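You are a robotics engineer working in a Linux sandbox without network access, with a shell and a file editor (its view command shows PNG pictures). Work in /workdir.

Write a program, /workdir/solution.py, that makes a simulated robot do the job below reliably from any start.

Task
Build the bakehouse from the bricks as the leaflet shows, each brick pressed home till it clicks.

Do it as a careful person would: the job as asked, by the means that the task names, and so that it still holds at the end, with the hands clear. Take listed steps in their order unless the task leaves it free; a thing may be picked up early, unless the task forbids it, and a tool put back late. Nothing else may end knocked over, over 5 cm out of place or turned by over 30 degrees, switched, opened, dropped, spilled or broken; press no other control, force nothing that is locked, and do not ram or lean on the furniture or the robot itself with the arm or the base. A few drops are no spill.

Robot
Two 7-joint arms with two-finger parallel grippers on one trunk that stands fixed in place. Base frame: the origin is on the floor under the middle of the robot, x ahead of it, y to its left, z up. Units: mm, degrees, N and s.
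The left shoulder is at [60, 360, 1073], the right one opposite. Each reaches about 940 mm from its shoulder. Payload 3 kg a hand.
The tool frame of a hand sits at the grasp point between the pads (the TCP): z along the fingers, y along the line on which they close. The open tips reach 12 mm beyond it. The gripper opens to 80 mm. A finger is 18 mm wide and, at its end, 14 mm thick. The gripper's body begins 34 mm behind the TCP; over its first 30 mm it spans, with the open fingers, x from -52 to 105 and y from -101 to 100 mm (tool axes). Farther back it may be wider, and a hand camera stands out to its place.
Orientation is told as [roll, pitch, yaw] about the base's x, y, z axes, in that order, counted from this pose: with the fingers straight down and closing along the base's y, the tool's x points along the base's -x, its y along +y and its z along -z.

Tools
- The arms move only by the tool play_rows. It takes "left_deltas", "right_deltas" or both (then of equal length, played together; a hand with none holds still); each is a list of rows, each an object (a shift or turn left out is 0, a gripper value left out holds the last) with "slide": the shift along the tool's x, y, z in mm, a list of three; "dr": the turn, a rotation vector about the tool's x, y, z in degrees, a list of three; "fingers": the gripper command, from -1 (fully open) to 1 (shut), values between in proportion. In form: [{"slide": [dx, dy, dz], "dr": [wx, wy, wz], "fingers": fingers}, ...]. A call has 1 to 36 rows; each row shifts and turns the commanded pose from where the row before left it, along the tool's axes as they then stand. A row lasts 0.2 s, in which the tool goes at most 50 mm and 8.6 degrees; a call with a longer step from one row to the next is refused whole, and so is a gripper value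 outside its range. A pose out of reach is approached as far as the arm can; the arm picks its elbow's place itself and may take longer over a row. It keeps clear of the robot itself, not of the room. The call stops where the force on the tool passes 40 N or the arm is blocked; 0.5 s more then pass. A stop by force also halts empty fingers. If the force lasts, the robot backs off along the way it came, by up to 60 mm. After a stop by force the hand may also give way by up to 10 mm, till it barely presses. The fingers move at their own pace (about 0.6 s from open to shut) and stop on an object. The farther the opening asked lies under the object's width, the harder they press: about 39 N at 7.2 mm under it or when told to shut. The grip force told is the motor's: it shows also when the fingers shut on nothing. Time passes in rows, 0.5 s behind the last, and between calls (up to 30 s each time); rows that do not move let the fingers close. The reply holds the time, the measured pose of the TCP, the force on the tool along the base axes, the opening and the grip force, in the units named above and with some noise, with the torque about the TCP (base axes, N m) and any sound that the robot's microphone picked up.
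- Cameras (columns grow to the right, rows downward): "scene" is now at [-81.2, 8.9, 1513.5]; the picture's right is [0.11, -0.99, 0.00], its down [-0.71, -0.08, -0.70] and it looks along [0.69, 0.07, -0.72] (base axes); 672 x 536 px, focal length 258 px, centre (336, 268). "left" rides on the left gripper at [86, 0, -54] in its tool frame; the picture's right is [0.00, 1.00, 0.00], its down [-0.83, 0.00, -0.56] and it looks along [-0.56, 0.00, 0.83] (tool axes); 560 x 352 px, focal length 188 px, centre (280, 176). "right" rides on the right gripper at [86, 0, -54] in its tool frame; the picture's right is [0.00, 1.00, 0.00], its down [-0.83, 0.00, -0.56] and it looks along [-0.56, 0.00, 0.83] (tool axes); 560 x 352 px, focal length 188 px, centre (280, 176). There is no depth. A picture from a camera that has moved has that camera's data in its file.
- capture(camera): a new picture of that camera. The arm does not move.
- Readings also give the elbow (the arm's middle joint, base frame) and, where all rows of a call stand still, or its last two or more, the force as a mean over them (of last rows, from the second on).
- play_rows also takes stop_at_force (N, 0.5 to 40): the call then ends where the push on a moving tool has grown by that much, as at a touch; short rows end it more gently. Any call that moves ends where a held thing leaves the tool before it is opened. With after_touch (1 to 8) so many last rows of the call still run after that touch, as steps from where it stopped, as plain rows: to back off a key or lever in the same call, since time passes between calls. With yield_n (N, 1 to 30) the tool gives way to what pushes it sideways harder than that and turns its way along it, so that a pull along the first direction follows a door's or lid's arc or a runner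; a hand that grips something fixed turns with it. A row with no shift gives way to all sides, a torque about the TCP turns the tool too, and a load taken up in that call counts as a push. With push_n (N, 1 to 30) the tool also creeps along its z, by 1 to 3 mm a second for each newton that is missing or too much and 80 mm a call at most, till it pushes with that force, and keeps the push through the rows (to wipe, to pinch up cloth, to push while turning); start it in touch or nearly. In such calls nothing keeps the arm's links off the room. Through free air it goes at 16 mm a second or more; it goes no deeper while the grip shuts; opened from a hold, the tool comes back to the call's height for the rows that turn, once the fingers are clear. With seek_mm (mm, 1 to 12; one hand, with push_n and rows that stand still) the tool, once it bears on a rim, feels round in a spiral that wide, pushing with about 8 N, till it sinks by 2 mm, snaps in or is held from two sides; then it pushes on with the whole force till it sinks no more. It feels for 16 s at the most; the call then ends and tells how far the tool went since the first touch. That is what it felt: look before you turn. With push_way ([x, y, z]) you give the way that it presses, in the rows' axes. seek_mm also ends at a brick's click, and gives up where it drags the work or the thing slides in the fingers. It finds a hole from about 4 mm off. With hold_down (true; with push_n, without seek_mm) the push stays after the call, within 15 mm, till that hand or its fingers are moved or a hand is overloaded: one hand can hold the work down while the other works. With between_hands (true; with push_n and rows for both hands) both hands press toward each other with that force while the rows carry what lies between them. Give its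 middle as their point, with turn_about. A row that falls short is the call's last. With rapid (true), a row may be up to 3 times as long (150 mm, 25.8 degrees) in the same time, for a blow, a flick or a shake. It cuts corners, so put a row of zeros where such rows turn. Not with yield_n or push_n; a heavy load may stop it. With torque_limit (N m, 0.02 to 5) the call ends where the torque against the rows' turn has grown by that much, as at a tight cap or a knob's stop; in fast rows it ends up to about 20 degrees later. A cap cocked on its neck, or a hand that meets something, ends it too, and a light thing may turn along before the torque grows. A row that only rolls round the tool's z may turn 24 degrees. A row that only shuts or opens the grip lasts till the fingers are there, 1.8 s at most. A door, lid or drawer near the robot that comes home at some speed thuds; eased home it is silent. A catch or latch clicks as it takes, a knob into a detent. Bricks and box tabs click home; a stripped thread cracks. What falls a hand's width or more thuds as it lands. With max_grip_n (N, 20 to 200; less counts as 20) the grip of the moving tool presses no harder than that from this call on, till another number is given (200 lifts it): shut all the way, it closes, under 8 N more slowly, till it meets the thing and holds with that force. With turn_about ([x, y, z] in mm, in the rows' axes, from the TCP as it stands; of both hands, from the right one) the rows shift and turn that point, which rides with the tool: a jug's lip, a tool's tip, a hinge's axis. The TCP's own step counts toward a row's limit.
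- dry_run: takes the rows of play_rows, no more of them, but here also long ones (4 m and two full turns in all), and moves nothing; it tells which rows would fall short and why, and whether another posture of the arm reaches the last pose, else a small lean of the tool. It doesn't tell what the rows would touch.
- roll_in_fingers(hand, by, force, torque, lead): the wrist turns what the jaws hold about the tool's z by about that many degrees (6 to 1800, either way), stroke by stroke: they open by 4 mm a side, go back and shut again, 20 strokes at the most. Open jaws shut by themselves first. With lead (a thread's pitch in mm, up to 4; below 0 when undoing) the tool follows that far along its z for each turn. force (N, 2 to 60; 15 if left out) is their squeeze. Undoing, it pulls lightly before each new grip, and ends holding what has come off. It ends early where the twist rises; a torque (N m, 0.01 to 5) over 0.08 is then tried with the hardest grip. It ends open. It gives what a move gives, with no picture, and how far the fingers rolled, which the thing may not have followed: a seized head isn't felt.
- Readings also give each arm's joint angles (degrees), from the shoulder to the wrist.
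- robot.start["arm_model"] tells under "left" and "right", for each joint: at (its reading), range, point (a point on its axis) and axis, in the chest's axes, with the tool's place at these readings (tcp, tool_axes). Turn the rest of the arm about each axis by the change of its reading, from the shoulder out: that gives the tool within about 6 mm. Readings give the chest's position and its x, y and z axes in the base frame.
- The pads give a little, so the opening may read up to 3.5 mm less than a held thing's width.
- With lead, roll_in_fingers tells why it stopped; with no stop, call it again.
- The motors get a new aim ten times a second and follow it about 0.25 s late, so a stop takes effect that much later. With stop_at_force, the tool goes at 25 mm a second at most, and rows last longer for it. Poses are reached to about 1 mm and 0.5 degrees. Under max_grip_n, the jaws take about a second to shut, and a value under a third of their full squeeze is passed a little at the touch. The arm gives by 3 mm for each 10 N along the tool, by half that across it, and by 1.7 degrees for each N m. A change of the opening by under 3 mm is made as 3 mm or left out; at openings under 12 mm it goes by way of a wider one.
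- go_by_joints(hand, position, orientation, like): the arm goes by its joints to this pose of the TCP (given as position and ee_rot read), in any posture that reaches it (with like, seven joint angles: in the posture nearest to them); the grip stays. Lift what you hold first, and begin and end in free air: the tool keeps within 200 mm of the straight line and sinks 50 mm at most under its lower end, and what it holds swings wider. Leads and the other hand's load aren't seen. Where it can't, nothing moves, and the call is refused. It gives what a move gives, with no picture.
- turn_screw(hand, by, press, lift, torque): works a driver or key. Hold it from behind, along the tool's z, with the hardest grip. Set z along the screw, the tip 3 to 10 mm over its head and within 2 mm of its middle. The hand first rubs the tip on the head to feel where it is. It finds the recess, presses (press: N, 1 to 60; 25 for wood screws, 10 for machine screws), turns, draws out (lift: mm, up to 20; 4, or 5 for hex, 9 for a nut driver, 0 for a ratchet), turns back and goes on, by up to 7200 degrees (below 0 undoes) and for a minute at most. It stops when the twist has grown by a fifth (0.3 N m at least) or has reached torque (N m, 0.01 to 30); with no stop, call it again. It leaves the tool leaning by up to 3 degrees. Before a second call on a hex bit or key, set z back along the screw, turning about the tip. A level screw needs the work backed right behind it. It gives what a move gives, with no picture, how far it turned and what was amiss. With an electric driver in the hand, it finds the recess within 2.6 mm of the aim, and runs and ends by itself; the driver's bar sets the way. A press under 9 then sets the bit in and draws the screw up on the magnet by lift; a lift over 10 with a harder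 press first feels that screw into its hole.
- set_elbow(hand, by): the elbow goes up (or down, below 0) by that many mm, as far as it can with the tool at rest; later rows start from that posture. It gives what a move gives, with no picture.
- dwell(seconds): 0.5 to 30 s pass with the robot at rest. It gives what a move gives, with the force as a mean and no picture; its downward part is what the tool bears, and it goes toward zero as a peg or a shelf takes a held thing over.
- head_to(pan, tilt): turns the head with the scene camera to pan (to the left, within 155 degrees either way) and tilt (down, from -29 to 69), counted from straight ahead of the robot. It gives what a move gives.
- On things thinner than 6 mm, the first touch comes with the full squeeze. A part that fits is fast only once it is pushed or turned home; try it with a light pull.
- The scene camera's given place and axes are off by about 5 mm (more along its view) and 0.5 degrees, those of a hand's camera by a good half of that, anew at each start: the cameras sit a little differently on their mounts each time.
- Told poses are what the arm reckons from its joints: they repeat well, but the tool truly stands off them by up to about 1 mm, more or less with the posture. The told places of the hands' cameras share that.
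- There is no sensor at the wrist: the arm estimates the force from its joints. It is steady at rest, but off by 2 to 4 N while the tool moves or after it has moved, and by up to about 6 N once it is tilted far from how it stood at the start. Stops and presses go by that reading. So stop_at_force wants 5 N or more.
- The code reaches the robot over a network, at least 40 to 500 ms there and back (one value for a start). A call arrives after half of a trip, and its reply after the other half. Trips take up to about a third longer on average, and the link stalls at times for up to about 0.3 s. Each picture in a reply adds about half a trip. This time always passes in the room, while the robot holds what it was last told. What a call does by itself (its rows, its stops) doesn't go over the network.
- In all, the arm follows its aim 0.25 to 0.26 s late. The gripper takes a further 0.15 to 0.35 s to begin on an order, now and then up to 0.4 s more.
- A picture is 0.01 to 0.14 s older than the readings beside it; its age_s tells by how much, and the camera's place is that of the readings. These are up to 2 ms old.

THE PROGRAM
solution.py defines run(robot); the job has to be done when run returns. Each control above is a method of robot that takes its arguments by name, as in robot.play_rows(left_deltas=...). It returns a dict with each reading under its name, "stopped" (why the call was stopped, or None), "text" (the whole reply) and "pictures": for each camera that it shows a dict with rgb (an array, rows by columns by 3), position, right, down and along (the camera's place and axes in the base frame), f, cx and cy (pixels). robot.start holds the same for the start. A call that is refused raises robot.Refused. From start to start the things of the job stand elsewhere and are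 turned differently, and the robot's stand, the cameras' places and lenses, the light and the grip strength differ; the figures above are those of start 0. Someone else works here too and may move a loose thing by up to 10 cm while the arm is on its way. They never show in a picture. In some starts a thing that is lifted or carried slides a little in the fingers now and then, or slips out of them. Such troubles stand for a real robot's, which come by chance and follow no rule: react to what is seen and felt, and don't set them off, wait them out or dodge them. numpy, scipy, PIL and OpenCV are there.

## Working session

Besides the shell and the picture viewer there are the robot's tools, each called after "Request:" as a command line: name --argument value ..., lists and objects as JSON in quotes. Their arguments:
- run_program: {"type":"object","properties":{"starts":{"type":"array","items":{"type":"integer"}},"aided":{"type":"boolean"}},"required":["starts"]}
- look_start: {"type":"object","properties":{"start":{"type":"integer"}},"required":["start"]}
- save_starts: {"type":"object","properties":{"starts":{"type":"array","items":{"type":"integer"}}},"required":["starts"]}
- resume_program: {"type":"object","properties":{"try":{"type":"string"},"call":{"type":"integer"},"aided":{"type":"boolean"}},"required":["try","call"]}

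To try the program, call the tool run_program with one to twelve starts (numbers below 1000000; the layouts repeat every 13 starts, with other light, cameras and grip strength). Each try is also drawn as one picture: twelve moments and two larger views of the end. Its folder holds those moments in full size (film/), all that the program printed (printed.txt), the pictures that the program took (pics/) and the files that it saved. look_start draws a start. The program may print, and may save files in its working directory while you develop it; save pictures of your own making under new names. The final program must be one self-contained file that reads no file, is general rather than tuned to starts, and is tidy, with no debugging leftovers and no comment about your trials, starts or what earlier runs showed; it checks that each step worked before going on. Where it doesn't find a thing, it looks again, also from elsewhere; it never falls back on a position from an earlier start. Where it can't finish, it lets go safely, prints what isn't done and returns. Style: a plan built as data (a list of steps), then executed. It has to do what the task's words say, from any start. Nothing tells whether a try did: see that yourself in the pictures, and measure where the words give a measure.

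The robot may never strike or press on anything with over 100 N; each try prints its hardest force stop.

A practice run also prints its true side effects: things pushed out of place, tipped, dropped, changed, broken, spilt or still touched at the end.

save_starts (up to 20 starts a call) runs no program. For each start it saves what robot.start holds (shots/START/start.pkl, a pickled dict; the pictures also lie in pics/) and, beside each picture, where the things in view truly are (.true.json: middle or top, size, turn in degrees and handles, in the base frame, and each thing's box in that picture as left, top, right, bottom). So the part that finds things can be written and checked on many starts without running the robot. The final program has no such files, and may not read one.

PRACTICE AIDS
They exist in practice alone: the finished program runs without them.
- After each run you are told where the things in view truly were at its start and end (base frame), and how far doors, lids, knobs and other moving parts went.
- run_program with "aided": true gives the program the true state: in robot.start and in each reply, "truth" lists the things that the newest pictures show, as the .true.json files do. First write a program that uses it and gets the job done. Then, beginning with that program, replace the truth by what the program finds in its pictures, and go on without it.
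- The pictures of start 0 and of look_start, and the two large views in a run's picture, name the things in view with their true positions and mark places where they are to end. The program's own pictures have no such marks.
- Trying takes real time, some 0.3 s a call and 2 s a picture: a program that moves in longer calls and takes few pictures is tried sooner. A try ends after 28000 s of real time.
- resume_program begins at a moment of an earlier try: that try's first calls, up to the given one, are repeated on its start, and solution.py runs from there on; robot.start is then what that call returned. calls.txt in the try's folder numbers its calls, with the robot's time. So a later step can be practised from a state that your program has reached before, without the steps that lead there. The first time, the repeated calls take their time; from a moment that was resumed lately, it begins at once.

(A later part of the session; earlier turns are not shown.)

```bash
cd /workdir; ls; wc -l src/*.py; cat src/a_model.py
```

```text
__pycache__
build.sh
col.py
colrows.pkl
dev.py
drops.json
ed.py
geo.py
gm.py
lib0.py
mont.py
pics
probes
rectleaf.py
resume.txt
runs
seatdata.py
seg.py
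shots
simplan.py
solution.py
src
src_024
src_026
src_031
src_033
src_034
src_036
src_038
st.py
start0
t1.py
t10.py
t11.py
t12.py
t13.py
t14.py
t15.py
t16.py
t17.py
t18.py
t19.py
t2.py
t20.py
t21.py
t22.py
t23.py
t24.py
t25.py
t26.py
t27.py
t28.py
t29.py
t3.py
t30.py
t31.py
t32.py
t33.py
t34.py
t35.py
t36.py
t37.py
t38.py
t39.py
t4.py
t40.py
t41.py
t42.py
t43.py
t44.py
t5.py
t6.py
t7.py
t8.py
t9.py
vis0.py
work
   203 src/a_model.py
   550 src/b_vision.py
   271 src/c_arm.py
   165 src/d_map.py
   381 src/e_planner.py
   582 src/f_builder.py
  2152 total
"""Builds the brick bakehouse of the leaflet with two arms and their hand cameras.

Units are mm and degrees. A pose is a 4 x 4 matrix. A part's frame sits in the middle of its
underside, x along its length (down the slope, if it has one) and z up.
"""
from collections import Counter, namedtuple
from functools import lru_cache
from itertools import product

import cv2
import numpy as np
from scipy.optimize import least_squares, linear_sum_assignment
from scipy.spatial import ConvexHull
from scipy.spatial.transform import Rotation

# ------------------------------------------------------------------------------------------
# Geometry


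def pose(xyz=(0, 0, 0), turn=(0, 0, 0)):
    matrix = np.eye(4)
    matrix[:3, :3] = Rotation.from_rotvec(turn, degrees=True).as_matrix()
    matrix[:3, 3] = xyz
    return matrix


def flat(x, y, z, yaw=0.0):
    return pose((x, y, z), (0, 0, yaw))


def six(matrix):
    """A pose as its shift and its rotation vector."""
    return np.r_[matrix[:3, 3], Rotation.from_matrix(matrix[:3, :3]).as_rotvec(degrees=True)]


def shifted(matrix, by):
    return pose(by) @ matrix


def at_height(matrix, z):
    return shifted(matrix, (0, 0, z - matrix[2, 3]))


def carry(matrix, points):
    return np.asarray(points, float) @ matrix[:3, :3].T + matrix[:3, 3]


def yaw_of(matrix):
    return np.degrees(np.arctan2(matrix[1, 0], matrix[0, 0]))


def level(matrix, z):
    """A pose laid flat at a height."""
    return flat(*matrix[:2, 3], z, yaw_of(matrix))


def wrap(angle, period=360.0):
    return (angle + period / 2) % period - period / 2


def corners(xs, ys, zs):
    return np.array([(x, y, z) for x in xs for y in ys for z in zs], float)


def hull(points):
    return cv2.convexHull(np.asarray(points, np.float32)[:, :2].copy())[:, 0]


inv = np.linalg.inv
norm = np.linalg.norm

# ------------------------------------------------------------------------------------------
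# The parts

PITCH, BRICK, PLATE, PLAY, LIP = 16.0, 19.2, 6.4, 0.2, 6.7
STUD_HEIGHT, STUD_RADIUS, HOLE_RADIUS, HOLE_DEPTH = 4.2, 4.68, 2.85, 3.8
WALL, TUBE_RADIUS = 3.0, 6.6
TOP, SIDES, SLANT, STUD_WALLS, STUD_TOP, HOLE_WALL, HOLE_FLOOR, HOLLOW, SHADES = 0, 1, 5, 6, 10, 11, 12, 13, 14
CIRCLE = np.array([(np.cos(a), np.sin(a), 0) for a in np.linspace(0, 2 * np.pi, 17)])


class Solid:
    """Faces in drawing order, each with the number of the shade it takes."""

    def __init__(self):
        self.faces = []
        self.holes = np.zeros((0, 3))

    def add(self, polygons, shade):
        polygons = np.array(polygons, float)
        normal = np.cross(polygons[0], np.roll(polygons[0], -1, 0)).sum(0)
        self.faces.append((polygons, normal, shade))

    def add_prism(self, profile, y0, y1):
        """A profile in x and z, anticlockwise, drawn out along y."""
        edges = list(zip(profile, profile[1:] + profile[:1]))
        for (x0, z0), (x1, z1) in sorted(edges, key=lambda e: -e[1][0] + e[0][0]):
            shade = (SIDES + 2 + (z1 > z0) if x0 == x1 else TOP if z0 == z1 and x1 < x0 else SLANT)
            self.add([[(x0, y0, z0), (x0, y1, z0), (x1, y1, z1), (x1, y0, z1)]], shade)
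        self.add([[(x, y0, z) for x, z in profile]], SIDES)
        self.add([[(x, y1, z) for x, z in profile[::-1]]], SIDES + 1)
        return self

    def add_cylinders(self, feet, radius, height, wall_shade, top_shade):
        rim, up = feet[:, None] + CIRCLE * radius, np.array([0, 0, height])
        for i in range(16):
            self.add(np.stack([rim[:, i], rim[:, i + 1], rim[:, i + 1] + up, rim[:, i] + up], 1),
                     wall_shade + i // 4)
        self.add(rim[:, :-1] + up, top_shade)


class Kind(Solid):
    """One kind of part: its looks and its measures."""

    def __init__(self, name, colour, long, wide, height, form="block"):
        super().__init__()
        self.name, self.colour, self.height, self.form = name, colour, height, form
        self.half = a, b = long * PITCH / 2 - PLAY, wide * PITCH / 2 - PLAY
        self.shape = (long, wide, height, form)
        self.period = {"slope": 360, "round": 30}.get(form, 90 if long == wide else 180)
        columns = 1 if form == "slope" else long
        studs = np.array([((i - (long - 1) / 2) * PITCH, (j - (wide - 1) / 2) * PITCH, height)
                          for i in range(columns) for j in range(wide)])
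        if form == "round":
            self.add_cylinders(np.zeros((1, 3)), a, height, SIDES, TOP)
        else:
            profile = [(-a, 0), (a, 0), (a, height), (-a, height)]
            if form == "slope":
                profile[2:3] = [(a, LIP), (PITCH - PLAY - a, height)]
            if form == "arch":
                profile[1:1] = [(-32 * np.cos(t), 12.8 * np.sin(t)) for t in np.linspace(0, np.pi, 11)]
            self.add_prism(profile, -b, b)
        self.add_underside(long)
        self.add_cylinders(studs, STUD_RADIUS, STUD_HEIGHT, STUD_WALLS, STUD_TOP)
        self.holes = studs + (0, 0, STUD_HEIGHT)
        self.add(self.holes[:, None] + CIRCLE[:-1] * HOLE_RADIUS, HOLE_WALL)
        points = np.concatenate([polygons.reshape(-1, 3) for polygons, _, _ in self.faces])
        self.shell = points[ConvexHull(points).vertices]
        top = height + STUD_HEIGHT
        self.crown = np.array([10.5 - a if form == "slope" else 0, 0, top])  # where finger tips rest on its studs
        self.box = corners((-a, a), (-b, b), (0, top))
        low, ridge = (LIP + 1, 13 - a) if form == "slope" else (top, 0)
        self.column = np.array([(x, y, z) for y in (-b, b)
                                for x, z in ((-a, -200), (a, -200), (a, low), (ridge, top), (-a, top))])
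        self.slant = np.array([top - low, 0, a - ridge]) / np.hypot(top - low, a - ridge)

    def add_underside(self, long):
        a, b = self.half
        if self.form == "round":
            self.add([CIRCLE[:0:-1] * a], SLANT)
            self.add([CIRCLE[:0:-1] * STUD_RADIUS], HOLLOW)
        elif self.form != "arch":
            tubes = np.array([((i + 1 - long / 2) * PITCH, 0, 0) for i in range(long - 1)])[:, None]
            self.add([[(x * (a - WALL), y * (b - WALL), 0) for x, y in ((-1, -1), (-1, 1), (1, 1), (1, -1))]], HOLLOW)
            self.add(tubes + CIRCLE[:0:-1] * TUBE_RADIUS, SLANT)
            self.add(tubes + CIRCLE[:0:-1] * STUD_RADIUS, HOLLOW)

    @property
    def middle(self):
        return self.box.mean(0)

    def stances(self, at):
        """The poses in which the part looks just as it does in the given one."""
        return [at @ flat(0, 0, 0, yaw) for yaw in range(0, 360, self.period)]


BASE = Kind("green base plate", "green", 10, 6, PLATE)
ORANGE = Kind("orange plate", "orange", 2, 2, PLATE)
GREY = Kind("grey brick", "neutral", 2, 2, BRICK)
ARCH = Kind("white arch", "neutral", 6, 2, BRICK, "arch")
WHITE = Kind("white brick", "neutral", 2, 2, BRICK)
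BEAM = Kind("long brown plate", "brown", 8, 2, PLATE)
RED = Kind("red brick", "red", 2, 2, BRICK)
ROOF = Kind("red slope", "red", 3, 2, BRICK, "slope")
BLACK = Kind("black brick", "neutral", 2, 2, BRICK)
BROWN = Kind("brown brick", "brown", 2, 2, BRICK)
ROUND = Kind("white round brick", "neutral", 1, 1, BRICK, "round")
YELLOW = Kind("yellow slope", "yellow", 2, 2, BRICK, "slope")
KINDS = [BASE, ORANGE, GREY, ARCH, WHITE, BEAM, RED, ROOF, BLACK, BROWN, ROUND, YELLOW]
UNKNOWN = Kind("unknown thing", None, 3, 3, 30)
PAD = Solid().add_prism([(-9, -5), (9, -5), (9, 12.5), (-9, 12.5)], -4.7, 4.7)

# ------------------------------------------------------------------------------------------
# The plan: the leaflet's steps on the base plate, each part with its pose in the plate's frame

Step = namedtuple("Step", "number kind at")
PLAN = [
    Step(2, ORANGE, flat(-16, 16, 6.4)),
    Step(3, GREY, flat(-48, 16, 6.4)),
    Step(3, GREY, flat(16, 16, 6.4)),
    Step(4, ARCH, flat(-16, 16, 25.6)),
    Step(5, WHITE, flat(-48, 16, 44.8)),
    Step(5, WHITE, flat(16, 16, 44.8)),
    Step(6, BEAM, flat(-16, 16, 64.0)),
    Step(7, RED, flat(-16, 16, 70.4)),
    Step(7, ROOF, flat(-56, 16, 70.4, 180)),
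    Step(7, ROOF, flat(24, 16, 70.4)),
    Step(8, BLACK, flat(-16, 16, 89.6)),
    Step(9, BROWN, flat(64, -32, 6.4)),
    Step(10, ROUND, flat(-8, 24, 108.8)),
    Step(10, YELLOW, flat(64, -32, 25.6)),
]
```

```bash
cd /workdir; cat src/c_arm.py
```

```text
# ------------------------------------------------------------------------------------------
# The arms

DOWN = pose(turn=(0, 180, 0))
OPEN, SHUT, TIP = 80.0, 0.0, 12.5
ROW_SHIFT, ROW_TURN, ROWS_PER_CALL = 40.0, 8.0, 36
PUSHES = (15, 27, 31)
HOME, ENGAGED, LED_IN = 1.5, 2.2, 3.4  # a part less high than this over its seat is home, fast, or over its studs


class Trouble(Exception):
    """A move or a check failed; the step may be tried again."""


def hand_pose(xyz, yaw, tilt=0.0):
    """At yaw 0 the camera is on the robot's side of the fingers; a tilt raises the camera."""
    return flat(*xyz, yaw) @ pose(turn=(0, tilt, 0)) @ DOWN


def heading(tool):
    return np.degrees(np.arctan2(-tool[1, 0] - tool[0, 1], tool[1, 1] - tool[0, 0]))


def yaw_and_lean(tool):
    """Splits a hand's orientation into a turn about the vertical and a lean in the turned axes."""
    return heading(tool), six(flat(0, 0, 0, -heading(tool)) @ tool @ DOWN)[3:]


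class Arm:
    """One arm with its gripper and its camera. aim is the pose that it was last told, load what it holds."""

    WRIST_REACH, ROLL_MIDDLE, ROLL_RANGE = 714.0, -45.0, 152.0

    def __init__(self, robot, side):
        self.robot, self.side = robot, side
        self.sign = 1 if side == "left" else -1
        self.shoulder = np.add(robot.start["chest position"], (60, 360 * self.sign, 0))
        self.home = hand_pose(self.shoulder + (580, 120 * self.sign, -100), -33 * self.sign)
        self.mount, self.load, self.balked = np.eye(4), None, False
        self.reply, self.heard = robot.start, Counter()
        self.aim = self.tool

    def call(self, control, **arguments):
        """Uses a control of the robot, keeps its readings and counts the sounds."""
        try:
            self.reply = {**self.reply, **getattr(self.robot, control)(**arguments)}
        except self.robot.Refused as refusal:
            self.aim = self.tool
            raise Trouble(f"the {self.side} arm refused a move ({refusal})") from None
        for line in self.reply["text"].splitlines():
            if "heard" in line:
                self.heard.update({sound: line.count(sound) for sound in ("click", "pop")})

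    @property
    def tool(self):
        turn = Rotation.from_euler("xyz", self.reply[self.side + "_ee_rot"], degrees=True)
        return pose(self.reply[self.side + "_position"], turn.as_rotvec(degrees=True)) @ DOWN

    @property
    def width(self):
        return self.reply[self.side + "_width"]

    def spans(self, kind):
        """Whether the fingers stand as far apart as when they grip a part by its sides."""
        return abs(self.width - (2 * kind.half[1] - 0.8)) < 2

    @property
    def give(self):
        """How far the hand gives way for each newton from below: in the tool, and about shoulder and elbow."""
        tool, up = self.tool, np.array([0, 0, 1.0])
        give = 0.15 * (up + tool[2, 2] * tool[:3, 2])
        for pivot, stiffness in ((self.shoulder, 2.6e6), (self.reply[self.side + "_elbow"], 2.1e6)):
            lever = tool[:3, 3] - pivot
            give += np.cross(np.cross(lever, up), lever) / stiffness
        return give

    @property
    def twisted(self):
        """Whether the arm has drifted out of its natural posture, in which no joint nears its end."""
        joints = self.reply[self.side + "_joint angles"]
        return (self.balked or joints[1] < 3 or abs(joints[4]) > 110
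                or abs(joints[0] + self.sign * self.azimuth(self.aim[:3, 3])) > 70)

    def azimuth(self, points):
        return np.degrees(np.arctan2(points[..., 1] - self.shoulder[1], points[..., 0] - self.shoulder[0]))

    def roll(self, tool, shifts=0):
        """How far the last joint stands from the middle of its range."""
        return wrap(self.sign * (heading(tool) - self.azimuth(tool[:3, 3] + shifts)) - self.ROLL_MIDDLE)

    def spare_reach(self, tool, shifts=0):
        flange = tool[:3, 3] + shifts - 207 * tool[:3, 2] - self.shoulder
        along = flange @ tool[:3, 2]
        return self.WRIST_REACH - np.hypot(np.sqrt((flange ** 2).sum(-1) - along ** 2) - 88, along)

    def reaches(self, tool, shifts=0, spare=0):
        """Whether the arm can take a pose, or that pose under each of several shifts."""
        return (self.spare_reach(tool, shifts) >= spare) & (abs(self.roll(tool, shifts)) <= self.ROLL_RANGE - spare / 2)

    def drawn_in(self, tool):
        """The pose, shifted toward the shoulder if it lies beyond reach."""
        inward = np.r_[(self.shoulder - tool[:3, 3])[:2], 0]
        while self.spare_reach(tool) < 0:
            tool = shifted(tool, 2 * inward / norm(inward))
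        return tool

    def way(self, start, goal, step=ROW_SHIFT):
        """Poses from start to goal, one a row, turning the way that the last joint allows."""
        (yaw, lean), (_, last_lean) = yaw_and_lean(start), yaw_and_lean(goal)
        swing = self.azimuth(goal[:3, 3]) - self.azimuth(start[:3, 3])
        turn = self.sign * (self.roll(goal) - self.roll(start)) + swing
        shift = goal[:3, 3] - start[:3, 3]
        count = int(max(norm(shift) / step, np.hypot(turn, norm(last_lean - lean)) / ROW_TURN)) + 1
        return [flat(*(start[:3, 3] + s * shift), yaw + s * turn) @ pose(turn=lean + s * (last_lean - lean)) @ DOWN
                for s in np.arange(1, count + 1) / count]

    def route(self, start, goal, step=ROW_SHIFT):
        """The way from start to goal, bent toward the shoulder where it would lead beyond reach."""
        poses = [start]
        for tool in self.way(start, goal, step):
            poses += self.way(poses[-1], self.drawn_in(tool), step + 5)
        return poses[1:]

    def play(self, poses, width=None, pressing=False, **options):
        """Runs through poses, one a row; tells whether the hand ended where it was aimed."""
        rows = []
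        for goal in poses[:ROWS_PER_CALL]:
            step = six(inv(self.aim) @ goal).round(3)
            rows.append({"slide": step[:3].tolist(), "dr": step[3:].tolist()})
            self.aim = goal
        if width is not None:
            rows[0]["fingers"] = float(np.clip(1 - width / 40, -1, 1))
        self.call("play_rows", **{self.side + "_deltas": rows}, **options)
        off = six(inv(self.aim) @ self.tool)
        done = not self.reply["stopped"] and (pressing or norm(off[:3]) < 2.5 and norm(off[3:]) < 1.5)
        if not done:
            self.aim = self.tool
        if self.load and self.width < 5:
            lost, self.load = self.load.kind, None
            raise Trouble(f"the {lost.name} has left the fingers")
        return done

    def move(self, *goals, width=None):
        """Goes through free air by way of the goals; falling a little short is made up for once."""
        poses = self.route(self.aim, goals[0])
        for goal in goals[1:]:
            poses += poses[-1:] + self.route(poses[-1], goal)
        for first in range(0, len(poses), ROWS_PER_CALL):
            batch = poses[first:first + ROWS_PER_CALL]
            if self.play(batch, width):
                continue
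            if not self.reply["stopped"] and norm(six(inv(batch[-1]) @ self.aim)) < 40:
                self.play(self.way(self.aim, batch[-1]))
            if self.reply["stopped"] or norm(six(inv(batch[-1]) @ self.tool)) > 6:
                self.balked = not self.reply["stopped"]
                raise Trouble(f"the {self.side} hand didn't get where it was sent")

    def swing_home(self):
        """Goes straight up and in, high over the table, and from there home by its joints into the natural posture."""
        high = shifted(self.home, (0, 0, 60))
        up = at_height(self.aim, max(self.aim[2, 3], high[2, 3]))
        inward = shifted(up, (min(0, high[0, 3] + 80 - up[0, 3]), 0, 0))
        self.play(self.route(self.aim, up) + self.route(self.drawn_in(up), inward))
        if self.tool[2, 3] < self.home[2, 3]:
            raise Trouble(f"the {self.side} hand didn't get clear of the table")
        self.call("go_by_joints", hand=self.side, position=high[:3, 3].tolist(),
                  orientation=[0, 0, heading(high)], like=[-12, 15, 0, 110, 0, 55, -45])
        self.aim, self.balked = self.tool, False
        self.move(self.home)

    def feel(self, goal):
        """Goes down to a goal, the last bit slowly; tells whether the hand touched something on the way."""
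        self.aim = self.tool
        near = shifted(goal, (0, 0, np.clip(self.aim[2, 3] - goal[2, 3], 0, 6)))
        poses = self.way(self.aim, near, 5) + self.way(near, goal, 2)
        for first in range(0, len(poses), ROWS_PER_CALL):
            if not self.play(poses[first:first + ROWS_PER_CALL], stop_at_force=7):
                break
        if not self.reply["stopped"] and norm(six(inv(goal) @ self.tool)) > 6:
            raise Trouble(f"the {self.side} hand didn't get all the way down")
        return bool(self.reply["stopped"])

    def settle(self, goal, swing):
        """Gets to a nearby goal precisely. The joints stick on small steps, so every try swings out first."""
        aim = goal @ inv(self.tool) @ self.aim
        for _ in range(5):
            out = shifted(aim, swing) @ flat(0, 0, 0, 2)
            if not self.play([out, out, aim, aim]) and self.reply["stopped"]:
                raise Trouble(f"the {self.side} hand met something")
            miss = six(inv(self.tool) @ goal)
            if norm(miss[:3]) < 0.3 and norm(miss[3:]) < 0.35:
                return
            aim = aim @ pose(0.8 * miss[:3], 0.8 * miss[3:])

    def bear(self, rest, force):
        """Presses straight down with a force, or eases off at 0. rest is the aim at which the hand just touches.
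        Tells whether the arm still follows its aim, and hasn't given way by itself."""
        touch, goal = (shifted(rest, -push * self.give) for push in (0, force))
        poses = self.way(self.aim, touch, 2.5) if self.aim[2, 3] > touch[2, 3] else []
        poses += self.way(poses[-1] if poses else self.aim, goal, 2.5)
        if not self.play(poses + [goal] * 2, pressing=True):
            return False
        expected = (self.tool[2, 3] - goal[2, 3]) / self.give[2]
        if expected > 10 and self.reply[self.side + "_wrist_force"][2] < 0.4 * expected:
            self.aim = self.tool
            return False
        return True

    def wipe(self, poses):
        """Runs through poses while pressing lightly downward."""
        self.play(poses, push_n=7, push_way=(-self.aim[2, :3]).tolist())
        self.aim = self.tool

    def rub(self, rest, inner, outer):
        """Eases off and, unless the part then drops in, circles outward so that the studs find their way in."""
        middle = shifted(rest, -4.5 * self.give)
        spiral = [shifted(middle, radius * np.array([np.cos(angle), np.sin(angle), 0]))
                  for radius, angle in zip(np.linspace(inner, outer, 33), np.linspace(0, 6 * np.pi, 33))]
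        self.bear(rest, 4.5)
        return self.tool[2, 3] < rest[2, 3] - 2 or self.play(spiral + [middle] * 2, pressing=True)

    def push_home(self, height, rubs=(), stuck=np.inf):
        """Presses until it clicks with the hand at a height, or as hard as is safe, and eases off again.
        While the hand stays high, it rubs round and presses anew; if it stays as high as stuck, only lightly.
        Returns how far over that height it stayed."""
        clicks, seat = self.heard["click"], shifted(self.aim, (0, 0, height - self.tool[2, 3]))

        def gap():
            return self.tool[2, 3] - height

        def rest():
            return shifted(seat, (0, 0, gap()))

        def press(touch):
            for force in PUSHES:
                if not self.bear(touch, force):
                    return False
                if not (ENGAGED if self.heard["click"] > clicks else -LED_IN) < gap() < stuck:
                    break
                touch = rest()
            return True

        bearing = press(shifted(seat, (0, 0, 1)))
        for radii in rubs:
            if bearing and gap() > ENGAGED:
                bearing = self.rub(rest(), *radii) and press(rest())
        if bearing:
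            self.bear(rest(), 0)
        return gap()

    def rise(self, height):
        self.move(shifted(self.aim, (0, 0, height)))

    def set_fingers(self, width, squeeze=200):
        self.play([self.aim], width, max_grip_n=squeeze)

    def look(self):
        self.call("capture", camera=self.side)
        return View(self.reply["pictures"][self.side], self.mount, self.width)

    def overhead(self, place, height):
        """The pose from which the camera looks straight down on a place, or as nearly as the arm reaches."""
        yaw, distance = self.azimuth(np.asarray(place)), max(norm(place - self.shoulder[:2]) - 40, 610)
        return self.drawn_in(hand_pose(carry(flat(*self.shoulder[:2], height, yaw), (distance, 0, 0)), yaw + 180, 35))

    def stations(self, place):
        """Poses from which the camera sees what stands on a place from all round."""
        turns = ((-135, 30), (-140, 0), (-90, 30), (-45, 0), (0, 30), (45, 0), (140, 0))
        poses = [hand_pose(place + (0, 0, 12), self.azimuth(place) + self.sign * (roll + self.ROLL_MIDDLE), tilt)
                 @ pose((10, 0, -65 - tilt)) for roll, tilt in turns]
        return [tool for tool in poses if self.spare_reach(tool) < 290]
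```

```bash
cd /workdir; sed -n 1,420p src/f_builder.py
```

```text
# ------------------------------------------------------------------------------------------
# Doing it

Load = namedtuple("Load", "item kind gripped at")  # the part's pose in the tool frame, at the grip and now
Stray = namedtuple("Stray", "kind others")  # a part that is off the map, and the items that are surely not that part
IN_HAND, ROUND_IN_HAND, AS_GRIPPED = (3, 0.5, 2, 0.2, 4, 0.4), (3, 0.5, 2, 0, 0, 0), (3, 0.5, 0, 0, 0, 0)
SLID = 2.2  # a held part that seems this much lower than it was gripped has slid in the fingers
FIT_BIAS = 0.35  # rounded edges make a held part seem this much farther from the camera than it is
ON_SITE = (10, 10, 2, 0.5, 0.5, 5)
HOVER, READY = 32.0, 6.5  # heights of a part over its seat: clear of its neighbours, and just over the studs
LIGHT_PARTS = (BASE, ORANGE, WHITE, ARCH, GREY, RED)  # glare spoils their looks least
TRIES = 8
ON_TOP = 3.5  # a brick that stays this high over its seat stands on the studs, where pressing harder only tips it off
RUBS = ((0.7, 2.2), (2.0, 3.8))  # first and last radius of each spiral


class Builder:
    """Looks, grips, carries and presses."""

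    def __init__(self, robot):
        self.robot = robot
        self.arms = [Arm(robot, side) for side in ("left", "right")]
        self.table = TableMap(0.0)
        self.planner = Planner(self.arms, self.table)
        self.surveys = 0
        self.stray = None

    # Moving about

    def nearest_arm(self, place):
        return min(self.arms, key=lambda arm: norm(arm.shoulder - place))

    def travel(self, arm, goal, width=None):
        """Goes up, across and down to a goal, or to as low above it as is safe. The other arm makes room."""
        for other in self.arms:
            if other is not arm or arm.twisted:
                self.park(other)
        self.cruise(arm, goal, width)

    def park(self, arm):
        if not arm.twisted and norm(six(inv(arm.home) @ arm.aim)) > 10:
            self.cruise(arm, arm.home)
        if arm.twisted:
            arm.swing_home()

    def cruise(self, arm, goal, width=None):
        obstacles = self.planner.obstacles()
        pieces = np.r_[hand_pieces(arm.width), hand_pieces(arm.width if width is None else width)]
        if arm.load:
            pieces = np.r_[pieces, [carry(arm.load.at, arm.load.kind.box)]]

        def safe_height(tool, z):
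            z = max(z, self.table.height + 30 + tool[2, 3] - carry(tool, pieces)[..., 2].min())
            while z < self.table.height + 240 and obstacles.gap(at_height(tool, z), pieces) < 8:
                z += 4
            return z

        top = max(arm.aim[2, 3], goal[2, 3])
        for tool in arm.route(arm.aim, goal, 12):
            top = safe_height(tool, top)
        arm.move(at_height(arm.aim, top), at_height(goal, top), at_height(goal, safe_height(goal, goal[2, 3])),
                 width=width)

    # Looking

    def house_cover(self, view, margin):
        base = self.planner.base
        things = [(BASE, base.pose)] + self.planner.house(base.pose, self.planner.built) if base else []
        return view.parts_cover(things, margin)

    def load_cover(self, view, arm):
        return view.cover([carry(view.tool @ arm.load.at, arm.load.kind.box)] if arm.load else [], 4)

    def base_has_moved(self, view, hidden):
        inner = view.cover([carry(self.planner.base.pose, corners((-68, 68), (-36, 36), (PLATE,)))]) & ~hidden
        return (inner & (view.family == TABLE)).sum() > 0.08 * inner.sum() + 40

    def note(self, view, arm):
        """Enters a picture in the map; returns the items in it with their sightings."""
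        covered = self.load_cover(view, arm)
        if self.planner.base and self.base_has_moved(view, view.blind | covered):
            self.find_base(arm)
        seen = self.table.note(view, covered | self.house_cover(view, 5))
        self.planner.identify()
        return seen

    def look_down(self, arm, place, height=175):
        self.travel(arm, arm.overhead(place, self.table.height + height), None if arm.load else SHUT)
        return arm.look()

    def survey(self, arm):
        """Looks over the arm's half of the table, from other places each time."""
        x, spread = ((730, 0), (680, 50), (790, -50))[self.surveys // 2 % 3]
        self.surveys += 1
        views = []
        for y in (450, 270, 90):
            views.append(self.look_down(arm, (x, arm.sign * (y + spread))))
            self.note(views[-1], arm)
        return views

    def get_bearings(self):
        """Finds the table and what is on it, and where each camera really sits."""
        views = [(View(self.robot.start["pictures"][arm.side], arm.mount, OPEN), arm) for arm in self.arms]
        for arm in self.arms:
            arm.swing_home()
        self.planner.base, self.table.items = None, []
        self.table.height = self.find_table(views)
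        for view, arm in views:
            self.note(view, arm)
        heights = []
        for arm in self.arms:
            views += [(view, arm) for view in self.survey(arm)]
            heights.append(self.calibrate(arm))
        self.table.height, self.table.items = np.mean(heights), []
        for view, arm in views:
            view.use_mount(arm.mount)
            self.note(view, arm)
        self.planner.base = self.find(BASE)
        self.table.items.remove(self.planner.base)
        self.set_base(self.planner.base.pose)
        self.find_base(self.nearest_arm(self.planner.base.pose[:3, 3]))

    def find_table(self, views):
        heights = [height for view, _ in views if (height := gauge_table(view))]
        for (x, y), arm in product(((700, 160), (720, 330), (660, 250)), self.arms):
            if not heights:
                arm.move(arm.overhead((x, arm.sign * y), arm.aim[2, 3]), width=SHUT)
                views.append((arm.look(), arm))
                arm.move(arm.home)
                heights = [height for view, _ in views[-1:] if (height := gauge_table(view))]
        if not heights:
            raise Trouble("the base plate is nowhere to be seen")
        return np.mean(heights)

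    def calibrate(self, arm):
        """Looks at one part from all round to find how the camera sits on the hand; returns the table's height."""
        def stations(item):
            obstacles = self.planner.obstacles()
            return [tool for tool in arm.stations(item.pose[:3, 3])
                    if arm.reaches(tool, spare=5) and obstacles.gap(tool, hand_pieces(SHUT)) > 15]

        def merit(item):
            return len(stations(item)) + {BASE: 1, ORANGE: 0.6, WHITE: 0.5, RED: -1}.get(item.kind, 0)

        tried = []
        for _ in range(5):
            item = max((item for item in self.table.items if item.kind in LIGHT_PARTS and item not in tried),
                       key=merit, default=None)
            if item is None:
                break
            tried.append(item)
            sights, guess = [], item.pose
            for tool in stations(item):
                self.travel(arm, tool, SHUT)
                view = arm.look()
                fit = measure(view, [(item.kind, np.eye(4))], guess, view.blind, (10, 10, 10, 0.5, 0.5, 10), 25, 15)
                if fit and fit.misfit < 0.7:
                    sights.append((view, fit))
                    guess = level(fit.pose, guess[2, 3])
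            if len(sights) >= 5:
                _, at, discord = solve_mount(sights, guess, 30)
                if discord < 1.5 and abs((height := self.touch(arm, item.kind, at)) - at[2, 3]) < 5:
                    arm.mount = solve_mount(sights, at_height(at, height), 0.1)[0]
                    return height
            self.survey(arm)
        raise Trouble(f"the {arm.side} camera couldn't be calibrated")

    def touch(self, arm, kind, at):
        """The table's height, from a light touch on a part's studs."""
        top = kind.height + STUD_HEIGHT + TIP
        hand = arm.drawn_in(hand_pose(at[:3, 3] + (0, 0, top), heading(arm.aim)))
        self.travel(arm, shifted(hand, (0, 0, 20)), SHUT)
        arm.feel(shifted(hand, (0, 0, -9)))
        height = arm.tool[2, 3] - top
        arm.rise(40)
        return height

    def find(self, kind):
        """An item of a kind; where there is none, or it is in doubt, the table is searched again."""
        for least in (0.6, 0.45, 0.3, 0.1):
            self.planner.identify()
            for item in self.planner.items_of(kind):
                if item.belief(kind) > least:
                    return item
            for arm in self.arms:
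                self.survey(arm)
        self.lose_track(kind, *self.planner.items_of(kind))
        raise Trouble(f"no {kind.name} is to be found")

    def lose_track(self, kind, *suspects):
        self.stray = Stray(kind, [item for item in self.planner.loose if item.wanted and item not in suspects])

    def house_group(self):
        return [(BASE, np.eye(4))] + [(step.kind, step.at) for step in self.planner.built]

    def set_base(self, at):
        base = self.planner.base
        base.pose = level(at, self.table.height)
        self.table.mark(base.footprint)

    def find_base(self, arm):
        """Finds the base plate anew, with the house on it, wherever it may have been moved."""
        for height in (200, 240, 170):
            view = self.look_down(arm, self.planner.base.pose[:2, 3], height)
            hidden = view.blind | self.load_cover(view, arm)
            for patch in sorted(patches_of((view.family == GREENISH) & ~hidden), key=np.sum)[-1:]:
                middle = view.on_plane(pixels_of(patch), self.table.height + PLATE).mean(0)
                last = self.planner.base.pose
                guess = flat(*middle[:2], self.table.height, yaw_of(last))
                guess = match_outline(view, BASE, patch, hidden | (view.family > GREENISH), guess, 50, 90)
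                stances = sorted(BASE.stances(guess), key=lambda at: abs(wrap(yaw_of(at) - yaw_of(last))))
                fits = [measure(view, self.house_group(), at, hidden, ON_SITE)
                        for at in (stances if self.planner.built else stances[:1])]
                if any(fits):
                    return self.set_base(min(filter(None, fits), key=lambda fit: fit.misfit).pose)
        raise Trouble("the base plate can't be made out")

    def inspect(self, arm, item, hand, width):
        """Takes a close look at what the hand is about to touch. What doesn't stand out from its
        neighbours there is looked at from above; an item that shows in neither picture is forgotten."""
        self.travel(arm, backed_off(hand), width)
        view = arm.look()
        close = self.note(view, arm).get(item)
        if item is self.planner.base:
            house = self.measure_house(view, arm)
            self.find_base(arm) if house is None else self.set_base(house)
        elif close or item in self.note(self.look_down(arm, item.pose[:2, 3]), arm):
            guess, hidden = level(item.pose, self.table.height), view.blind | self.house_cover(view, 3)
            expected = view.parts_cover([(item.kind, guess)], 5) & (view.family != TABLE) & ~hidden
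            fit = examine(view, item.kind, close.patch if close else expected, guess, hidden)
            if close or norm((fit.pose - guess)[:2, 3]) < 5:
                item.pose = level(fit.pose, self.table.height)
        else:
            self.table.forget(item)

    def measure_load(self, arm, view, behind=()):
        """Measures the held part in the fingers. Its height and tilt are those of the grip, unless it has slid."""
        _, kind, gripped, at = arm.load
        pads = [(PAD, view.tool @ pose((0, side * (kind.half[1] + 4.7), 0))) for side in (-1, 1)]

        def fitted(guess, leeway):
            fit = fit_looks(view, [(kind, np.eye(4))], view.tool @ guess, leeway, (2.2, 1.5, 1.0, 0.8, 0.7),
                            np.zeros_like(view.hand), [*behind, *pads], view.tool @ gripped)
            return six(inv(view.tool @ gripped) @ fit.pose), fit.misfit

        change, misfit = fitted(at, ROUND_IN_HAND if kind is ROUND else IN_HAND)
        if change[2] > -SLID:
            change = fitted(gripped, AS_GRIPPED)[0] if kind is ROUND else change * (1, 1, 0, 0, 0, 1)
        at = shifted(gripped @ pose(change[:3], change[3:]), (0 if kind is ROUND else FIT_BIAS, 0, 0))
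        arm.load = arm.load._replace(at=at)
        if misfit > 0.95:
            raise Trouble(f"the {kind.name} doesn't sit right in the fingers")

    def measure_house(self, view, arm):
        """The house's pose, fitted both from its outline and from where it last stood; None if it isn't there."""
        hidden, last = view.blind | self.load_cover(view, arm), self.planner.base.pose
        fits = [measure(view, self.house_group(), last, hidden, ON_SITE, radius) for radius in (15, 0)]
        return min(filter(None, fits), key=lambda fit: fit.misfit).pose if any(fits) else None

    def measure_seat(self, arm, goal):
        """Measures the house and the held part in one picture; returns the hand's pose with the part home."""
        view = arm.look()
        self.check_grip(arm)
        house = self.measure_house(view, arm)
        if house is None:
            raise Trouble("the house isn't where it was")
        self.set_base(house)
        self.measure_load(arm, view, [(kind, house @ at) for kind, at in self.house_group()])
        seat = shifted(house @ goal, (arm.tool - view.tool)[:3, 3])
        return level(seat, self.table.height + goal[2, 3]) @ inv(arm.load.at)

    # Handling

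    def check_grip(self, arm):
        if not arm.spans(arm.load.kind):
            raise Trouble(f"the {arm.load.kind.name} isn't held by its sides")

    def pick_up(self, arm, item, start, hand):
        kind = item.kind
        self.travel(arm, shifted(hand, (0, 0, 25)), opening(kind))
        if arm.feel(hand) and arm.tool[2, 3] > hand[2, 3] + 2.5:
            raise Trouble(f"the fingers met something beside the {kind.name}")
        arm.set_fingers(SHUT)
        if not arm.spans(kind):
            raise Trouble(f"the fingers didn't shut on the {kind.name}")
        off = six(inv(start) @ hand @ inv(arm.tool) @ start) * (1, 0, 1, 0, 1, 0)
        gripped = inv(hand) @ start @ pose(off[:3], off[3:])
        arm.load = Load(item, kind, gripped, gripped)
        self.table.forget(item)
        arm.move(shifted(hand, (0, 0, 3)), shifted(hand, (0, 0, 35)))
        self.check_grip(arm)
        self.measure_load(arm, arm.look())

    def put_down(self, arm, goal):
        item, hand = arm.load.item, goal @ inv(arm.load.at)
        self.travel(arm, shifted(hand, (0, 0, 30)))
        self.note(arm.look(), arm)
        pieces = np.r_[hand_pieces(arm.width + 10), [carry(arm.load.at, item.kind.box)]]
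        if self.planner.obstacles().gap(hand, pieces) < 1:
            raise Trouble(f"the spot for the {item.kind.name} isn't free")
        arm.feel(shifted(hand, (0, 0, -1.5)))
        item.pose = goal
        self.table.items.append(item)
        self.let_go(arm)

    def let_go(self, arm):
        """Eases the grip before it opens, as a part springs from a hard one."""
        arm.load = None
        arm.set_fingers(SHUT, squeeze=20)
        arm.set_fingers(arm.width + 2 * FINGER_ROOM + 0.5, squeeze=20)
        arm.rise(45)

    def drag(self, move):
        arm = move.arm
        self.travel(arm, shifted(move.hand, (0, 0, 20)), move.width)
        arm.feel(shifted(move.hand, (0, 0, -2)))
        arm.wipe([arm.aim] * 3)
        if not -7 < arm.tool[2, 3] - move.hand[2, 3] < 4:
            raise Trouble(f"the fingers didn't come to rest on the {move.item.kind.name}")
        start = arm.tool
        arm.wipe(arm.way(arm.aim, shifted(arm.aim, move.shift), max(5, norm(move.shift) / 35)))
        move.item.pose = shifted(move.item.pose, (arm.tool - start)[:3, 3] * (1, 1, 0))
        arm.rise(45)
        if move.item is self.planner.base:
            self.set_base(move.item.pose)
            self.find_base(arm)

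    # Building

    def line_up(self, arm, goal):
        """Brings the held part over its studs by sight, keeping off its neighbours.
        Returns the hand's pose with the part home, and the side on which there is room."""
        beside = [step.at[:3, 3] for step in self.planner.built if step.at[2, 3] + step.kind.height > goal[2, 3] + 1]
        away = (goal[:3, 3] - np.mean(beside, 0)) * (1, 1, 0) if beside else np.zeros(3)
        away = self.planner.base.pose[:3, :3] @ away / (norm(away) + 1e-9)
        self.travel(arm, shifted(self.planner.base.pose @ goal @ inv(arm.load.at), 1.5 * away + (0, 0, HOVER)))
        home = self.measure_seat(arm, goal)
        for _ in range(3):
            arm.move(at_height(shifted(home, 1.5 * away), arm.aim[2, 3]))
            if arm.feel(shifted(home, 1.5 * away + (0, 0, READY + 1))):
                raise Trouble(f"the {arm.load.kind.name} met something on its way down")
            last, home = home, self.measure_seat(arm, goal)
            if norm(six(inv(last) @ home)) < 3:
                break
        return home, away

    @property
    def clicks(self):
        """How many parts are fast: each clicks once as it goes home, and pops if it comes loose."""
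        return sum(arm.heard["click"] - arm.heard["pop"] for arm in self.arms)

    def is_on_studs(self, arm, goal, gap):
        """Whether a held part that hasn't clicked has gone onto its studs all the same, and not down beside them."""
        if abs(gap) > LED_IN:
            return False
        view = arm.look()
        house = self.measure_house(view, arm)
        return house is None or norm((house @ goal - view.tool @ arm.load.at)[:2, 3]) < 4

    def set_on(self, arm, goal):
        """Presses the held part onto its studs and lets go once they take it; returns how far over its seat it is."""
        clicks = self.clicks
        for _ in range(3):
            home, away = self.line_up(arm, goal)
            swing = (4 * away if away.any() else carry(flat(0, 0, 0, heading(home)), (3, 3, 0))) + (0, 0, 6)
            arm.settle(shifted(home, 0.1 * away + (0, 0, READY)), swing)
            self.check_grip(arm)
            gap = arm.push_home(home[2, 3], RUBS, ON_TOP if arm.load.kind.height == BRICK else np.inf)
            if self.clicks > clicks or self.is_on_studs(arm, goal, gap):
                self.let_go(arm)
                return gap
            arm.rise(READY + 2 - gap)
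        raise Trouble(f"the {arm.load.kind.name} doesn't go onto its studs")

    def press(self, arm, local):
        """Presses on the house with shut fingers; returns how much too high they stayed."""
        self.inspect(arm, self.planner.base, self.planner.base.pose @ local, SHUT)
        hand = self.planner.base.pose @ local
        self.travel(arm, shifted(hand, (0, 0, 20)), SHUT)
        gap = arm.tool[2, 3] - hand[2, 3] if arm.feel(shifted(hand, (0, 0, 5.5))) else arm.push_home(hand[2, 3])
        arm.rise(40)
        return gap

    def make_fast(self, step, gap, clicks):
        """Presses on a part that has been let go, unless it has clicked and is home. Counts it as built in
        once it is home; returns how far over its seat it is."""
        for _ in range(2):
            if (self.clicks <= clicks or abs(gap) > HOME) and (pressing := self.planner.pressing(step)):
                gap = self.press(*pressing)
        if abs(gap) < HOME:
            self.planner.built.append(step)
        return gap

    def build_in(self, move):
        """Carries a part to its place and makes sure that it is home; one that only rests there is gripped anew."""
        arm, item, hand, start, goal, step = move
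        grip, clicks = inv(start) @ hand, self.clicks
        for _ in range(3):
            self.pick_up(arm, item, start, start @ grip)
            gap = self.make_fast(step, self.set_on(arm, goal), clicks)
            if abs(gap) < HOME:
                return
            if not 0 < gap < 2 * STUD_HEIGHT:
                break
            start = shifted(self.planner.base.pose @ goal, (0, 0, gap))
        raise Trouble(f"the {step.kind.name} didn't stay on its studs")

    def firm_up(self):
        """While a click is missing, presses on the parts that lie open, the newest first."""
        for step in 2 * self.planner.built[::-1]:
            if self.clicks < len(self.planner.built) and (pressing := self.planner.pressing(step)):
                self.press(*pressing)

    def perform(self, move):
        """Makes a move. If it fails half way, its part counts as a stray."""
        if move.item.wanted and move.item is not self.planner.base:
            self.lose_track(move.item.kind, move.item)
        if isinstance(move, Drag):
            self.drag(move)
        elif move.step:
```

```bash
cd /workdir; sed -n 420,600p src/f_builder.py
```

```text
        elif move.step:
            self.build_in(move)
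        else:
            self.pick_up(move.arm, move.item, move.start, move.hand)
            self.put_down(move.arm, move.goal)
        self.stray = None

    def advance(self, step):
        """Makes one move toward a step, once a close look has borne the move out."""
        looks = []
        for _ in range(6):
            move = self.planner.next_move(self.find(step.kind))
            if move is None:
                self.table.items = [item for item in self.planner.loose if item.wanted and item.kind is not step.kind]
                for arm in self.arms:
                    self.survey(arm)
                raise Trouble(f"there is no way to get at the {step.kind.name}")
            if any(move.arm is look.arm and move.item is look.item and norm(six(inv(look.hand) @ move.hand)) < 25
                   for look in looks[-1:]):
                self.planner.tried.append(move.hand)
                return self.perform(move)
            width = move.width if isinstance(move, Drag) else opening(move.item.kind)
            self.inspect(move.arm, move.item, move.hand, width)
            looks.append(move)
        self.planner.tried += [look.hand for look in looks]
        raise Trouble(f"the looks at the {step.kind.name} don't agree")

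    def build(self, step):
        if self.stray:
            self.retrieve()
        for _ in range(30):
            if any(done is step for done in self.planner.built):
                self.planner.tried.clear()
                return self.firm_up()
            self.advance(step)
        raise Trouble(f"the {step.kind.name} gets no nearer to its place")

    # Getting out of trouble

    def search(self, views):
        """Takes whatever may be the stray off the map, and sets up a search for it in some views."""
        kind, others = self.stray
        self.table.items = [item for item in self.planner.loose
                            if item in others or item.wanted and item.kind is not kind and item.belief(item.kind) > 0.5]
        parts = [(item.kind, item.pose) for item in self.planner.loose]
        return Search(views, kind, parts + self.planner.house(self.planner.base.pose, self.planner.built))

    def look_round(self, arm, place):
        """Close looks at a place from all round."""
        views = []
        for tool in arm.stations(place - (0, 0, 12)):
            self.travel(arm, arm.drawn_in(tool), SHUT)
            views.append(arm.look())
        return views

    def stand_up(self, item, at):
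        """Takes a fallen part to a free spot and turns it toward upright; returns where it then is."""
        rescue = self.planner.rescue(item.kind, at)
        if not rescue:
            raise Trouble(f"the {item.kind.name} lies where no grip gets at it")
        _, arm, hand, width, held = rescue
        self.planner.tried.append(hand)
        self.travel(arm, shifted(hand, (0, 0, 40)), width)
        arm.feel(hand)
        arm.set_fingers(SHUT)
        held = shifted(held, (inv(arm.tool) @ hand)[:3, 3])
        arm.load = Load(item, item.kind, held, held)
        arm.rise(40)
        goal = self.planner.shelf_for(arm, item)
        self.put_down(arm, goal)
        return carry(goal, item.kind.middle)

    def is_seated(self, kind, at):
        """Whether a stray sits in its own place on the house, and is or can be pressed home there."""
        step = self.planner.remaining[0]
        seats = [self.planner.base.pose @ seat for seat in kind.stances(step.at) if kind is step.kind]
        return (any(norm(six(inv(seat) @ at)) < 12 for seat in seats)
                and abs(self.make_fast(step, np.inf, len(self.planner.built))) < HOME)

    def set_right(self, place):
        """Sees to it that what lies at a place stands upright on the table, and maps it as what it looks like.
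        Tells whether it was surely the stray, which a part that had stood upright all along needn't be."""
        kind, others = self.stray
        for turns in range(5):
            arm = min(self.arms, key=lambda arm: abs(norm((place - arm.shoulder)[:2]) - 620))
            views = self.look_round(arm, place)
            at = self.search(views).locate(place)
            if at is None or self.is_seated(kind, at):
                return at is not None
            item = Item(Sighting(kind, level(at, self.table.height), 0.7, 100, None, False))
            if at[2, 2] > 0.99 and at[2, 3] < self.table.height + 4:
                self.table.items.append(item)
                others.append(item)
                for view in views:
                    self.note(view, arm)
                return turns > 0
            print(f"Standing the fallen {kind.name} up.")
            place = self.stand_up(item, at)
        raise Trouble(f"the {kind.name} doesn't stay upright")

    def retrieve(self):
        """Searches the table and the house for the stray, however it lies."""
        self.find_base(self.nearest_arm(self.planner.base.pose[:3, 3]))
        views = [view for arm in self.arms for view in self.survey(arm)]
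        for place in self.search(views).trace(self.planner.haunts()):
            if self.set_right(place):
                break
        self.stray = None

    def free_hand(self, arm):
        """Lifts a hand clear, looks at what is under it, and puts away what it still holds.
        A part that hangs askew in the fingers is kept low and put down at once."""
        if not arm.load and arm.width > 5:
            arm.set_fingers(SHUT if arm.reply[arm.side + "_finger_force"] > 15 else arm.width, squeeze=20)
            arm.set_fingers(min(arm.width + 8, OPEN))
        if not arm.load or arm.spans(arm.load.kind):
            arm.rise(40)
            if arm.twisted:
                self.park(arm)
            elif self.planner.base:
                self.note(self.look_down(arm, arm.aim[:2, 3]), arm)
        if arm.load:
            self.put_down(arm, self.planner.shelf_for(arm, arm.load.item))

    def recover(self):
        for arm, _ in product(self.arms, range(3)):
            try:
                if arm.load or arm.aim[2, 3] < self.table.height + 165:
                    self.free_hand(arm)
            except Trouble as trouble:
                print(f"While recovering: {trouble}.")

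    def withdraw(self, arm):
        """Leaves a hand empty and clear. What it still holds is lowered until it rests on something."""
        if arm.load:
            arm.feel(at_height(arm.aim, self.table.height + TIP))
            self.let_go(arm)
        self.park(arm)

    def persist(self, action, *arguments):
        """Does something, starting over after each trouble; tells whether it got done."""
        for _ in range(TRIES):
            try:
                action(*arguments)
                return True
            except Trouble as trouble:
                print(f"Trying again, since {trouble}.")
                self.recover()
        return False


def run(robot):
    builder = Builder(robot)
    if builder.persist(builder.get_bearings):
        for step in PLAN:
            if not builder.persist(builder.build, step):
                break
    for arm in builder.arms:
        builder.persist(builder.withdraw, arm)
    for step in builder.planner.remaining:
        print(f"Not done: step {step.number}, the {step.kind.name}.")
    if builder.clicks < len(builder.planner.built):
        print(f"Not sure: {len(builder.planner.built) - builder.clicks} of the parts weren't heard to click.")
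```

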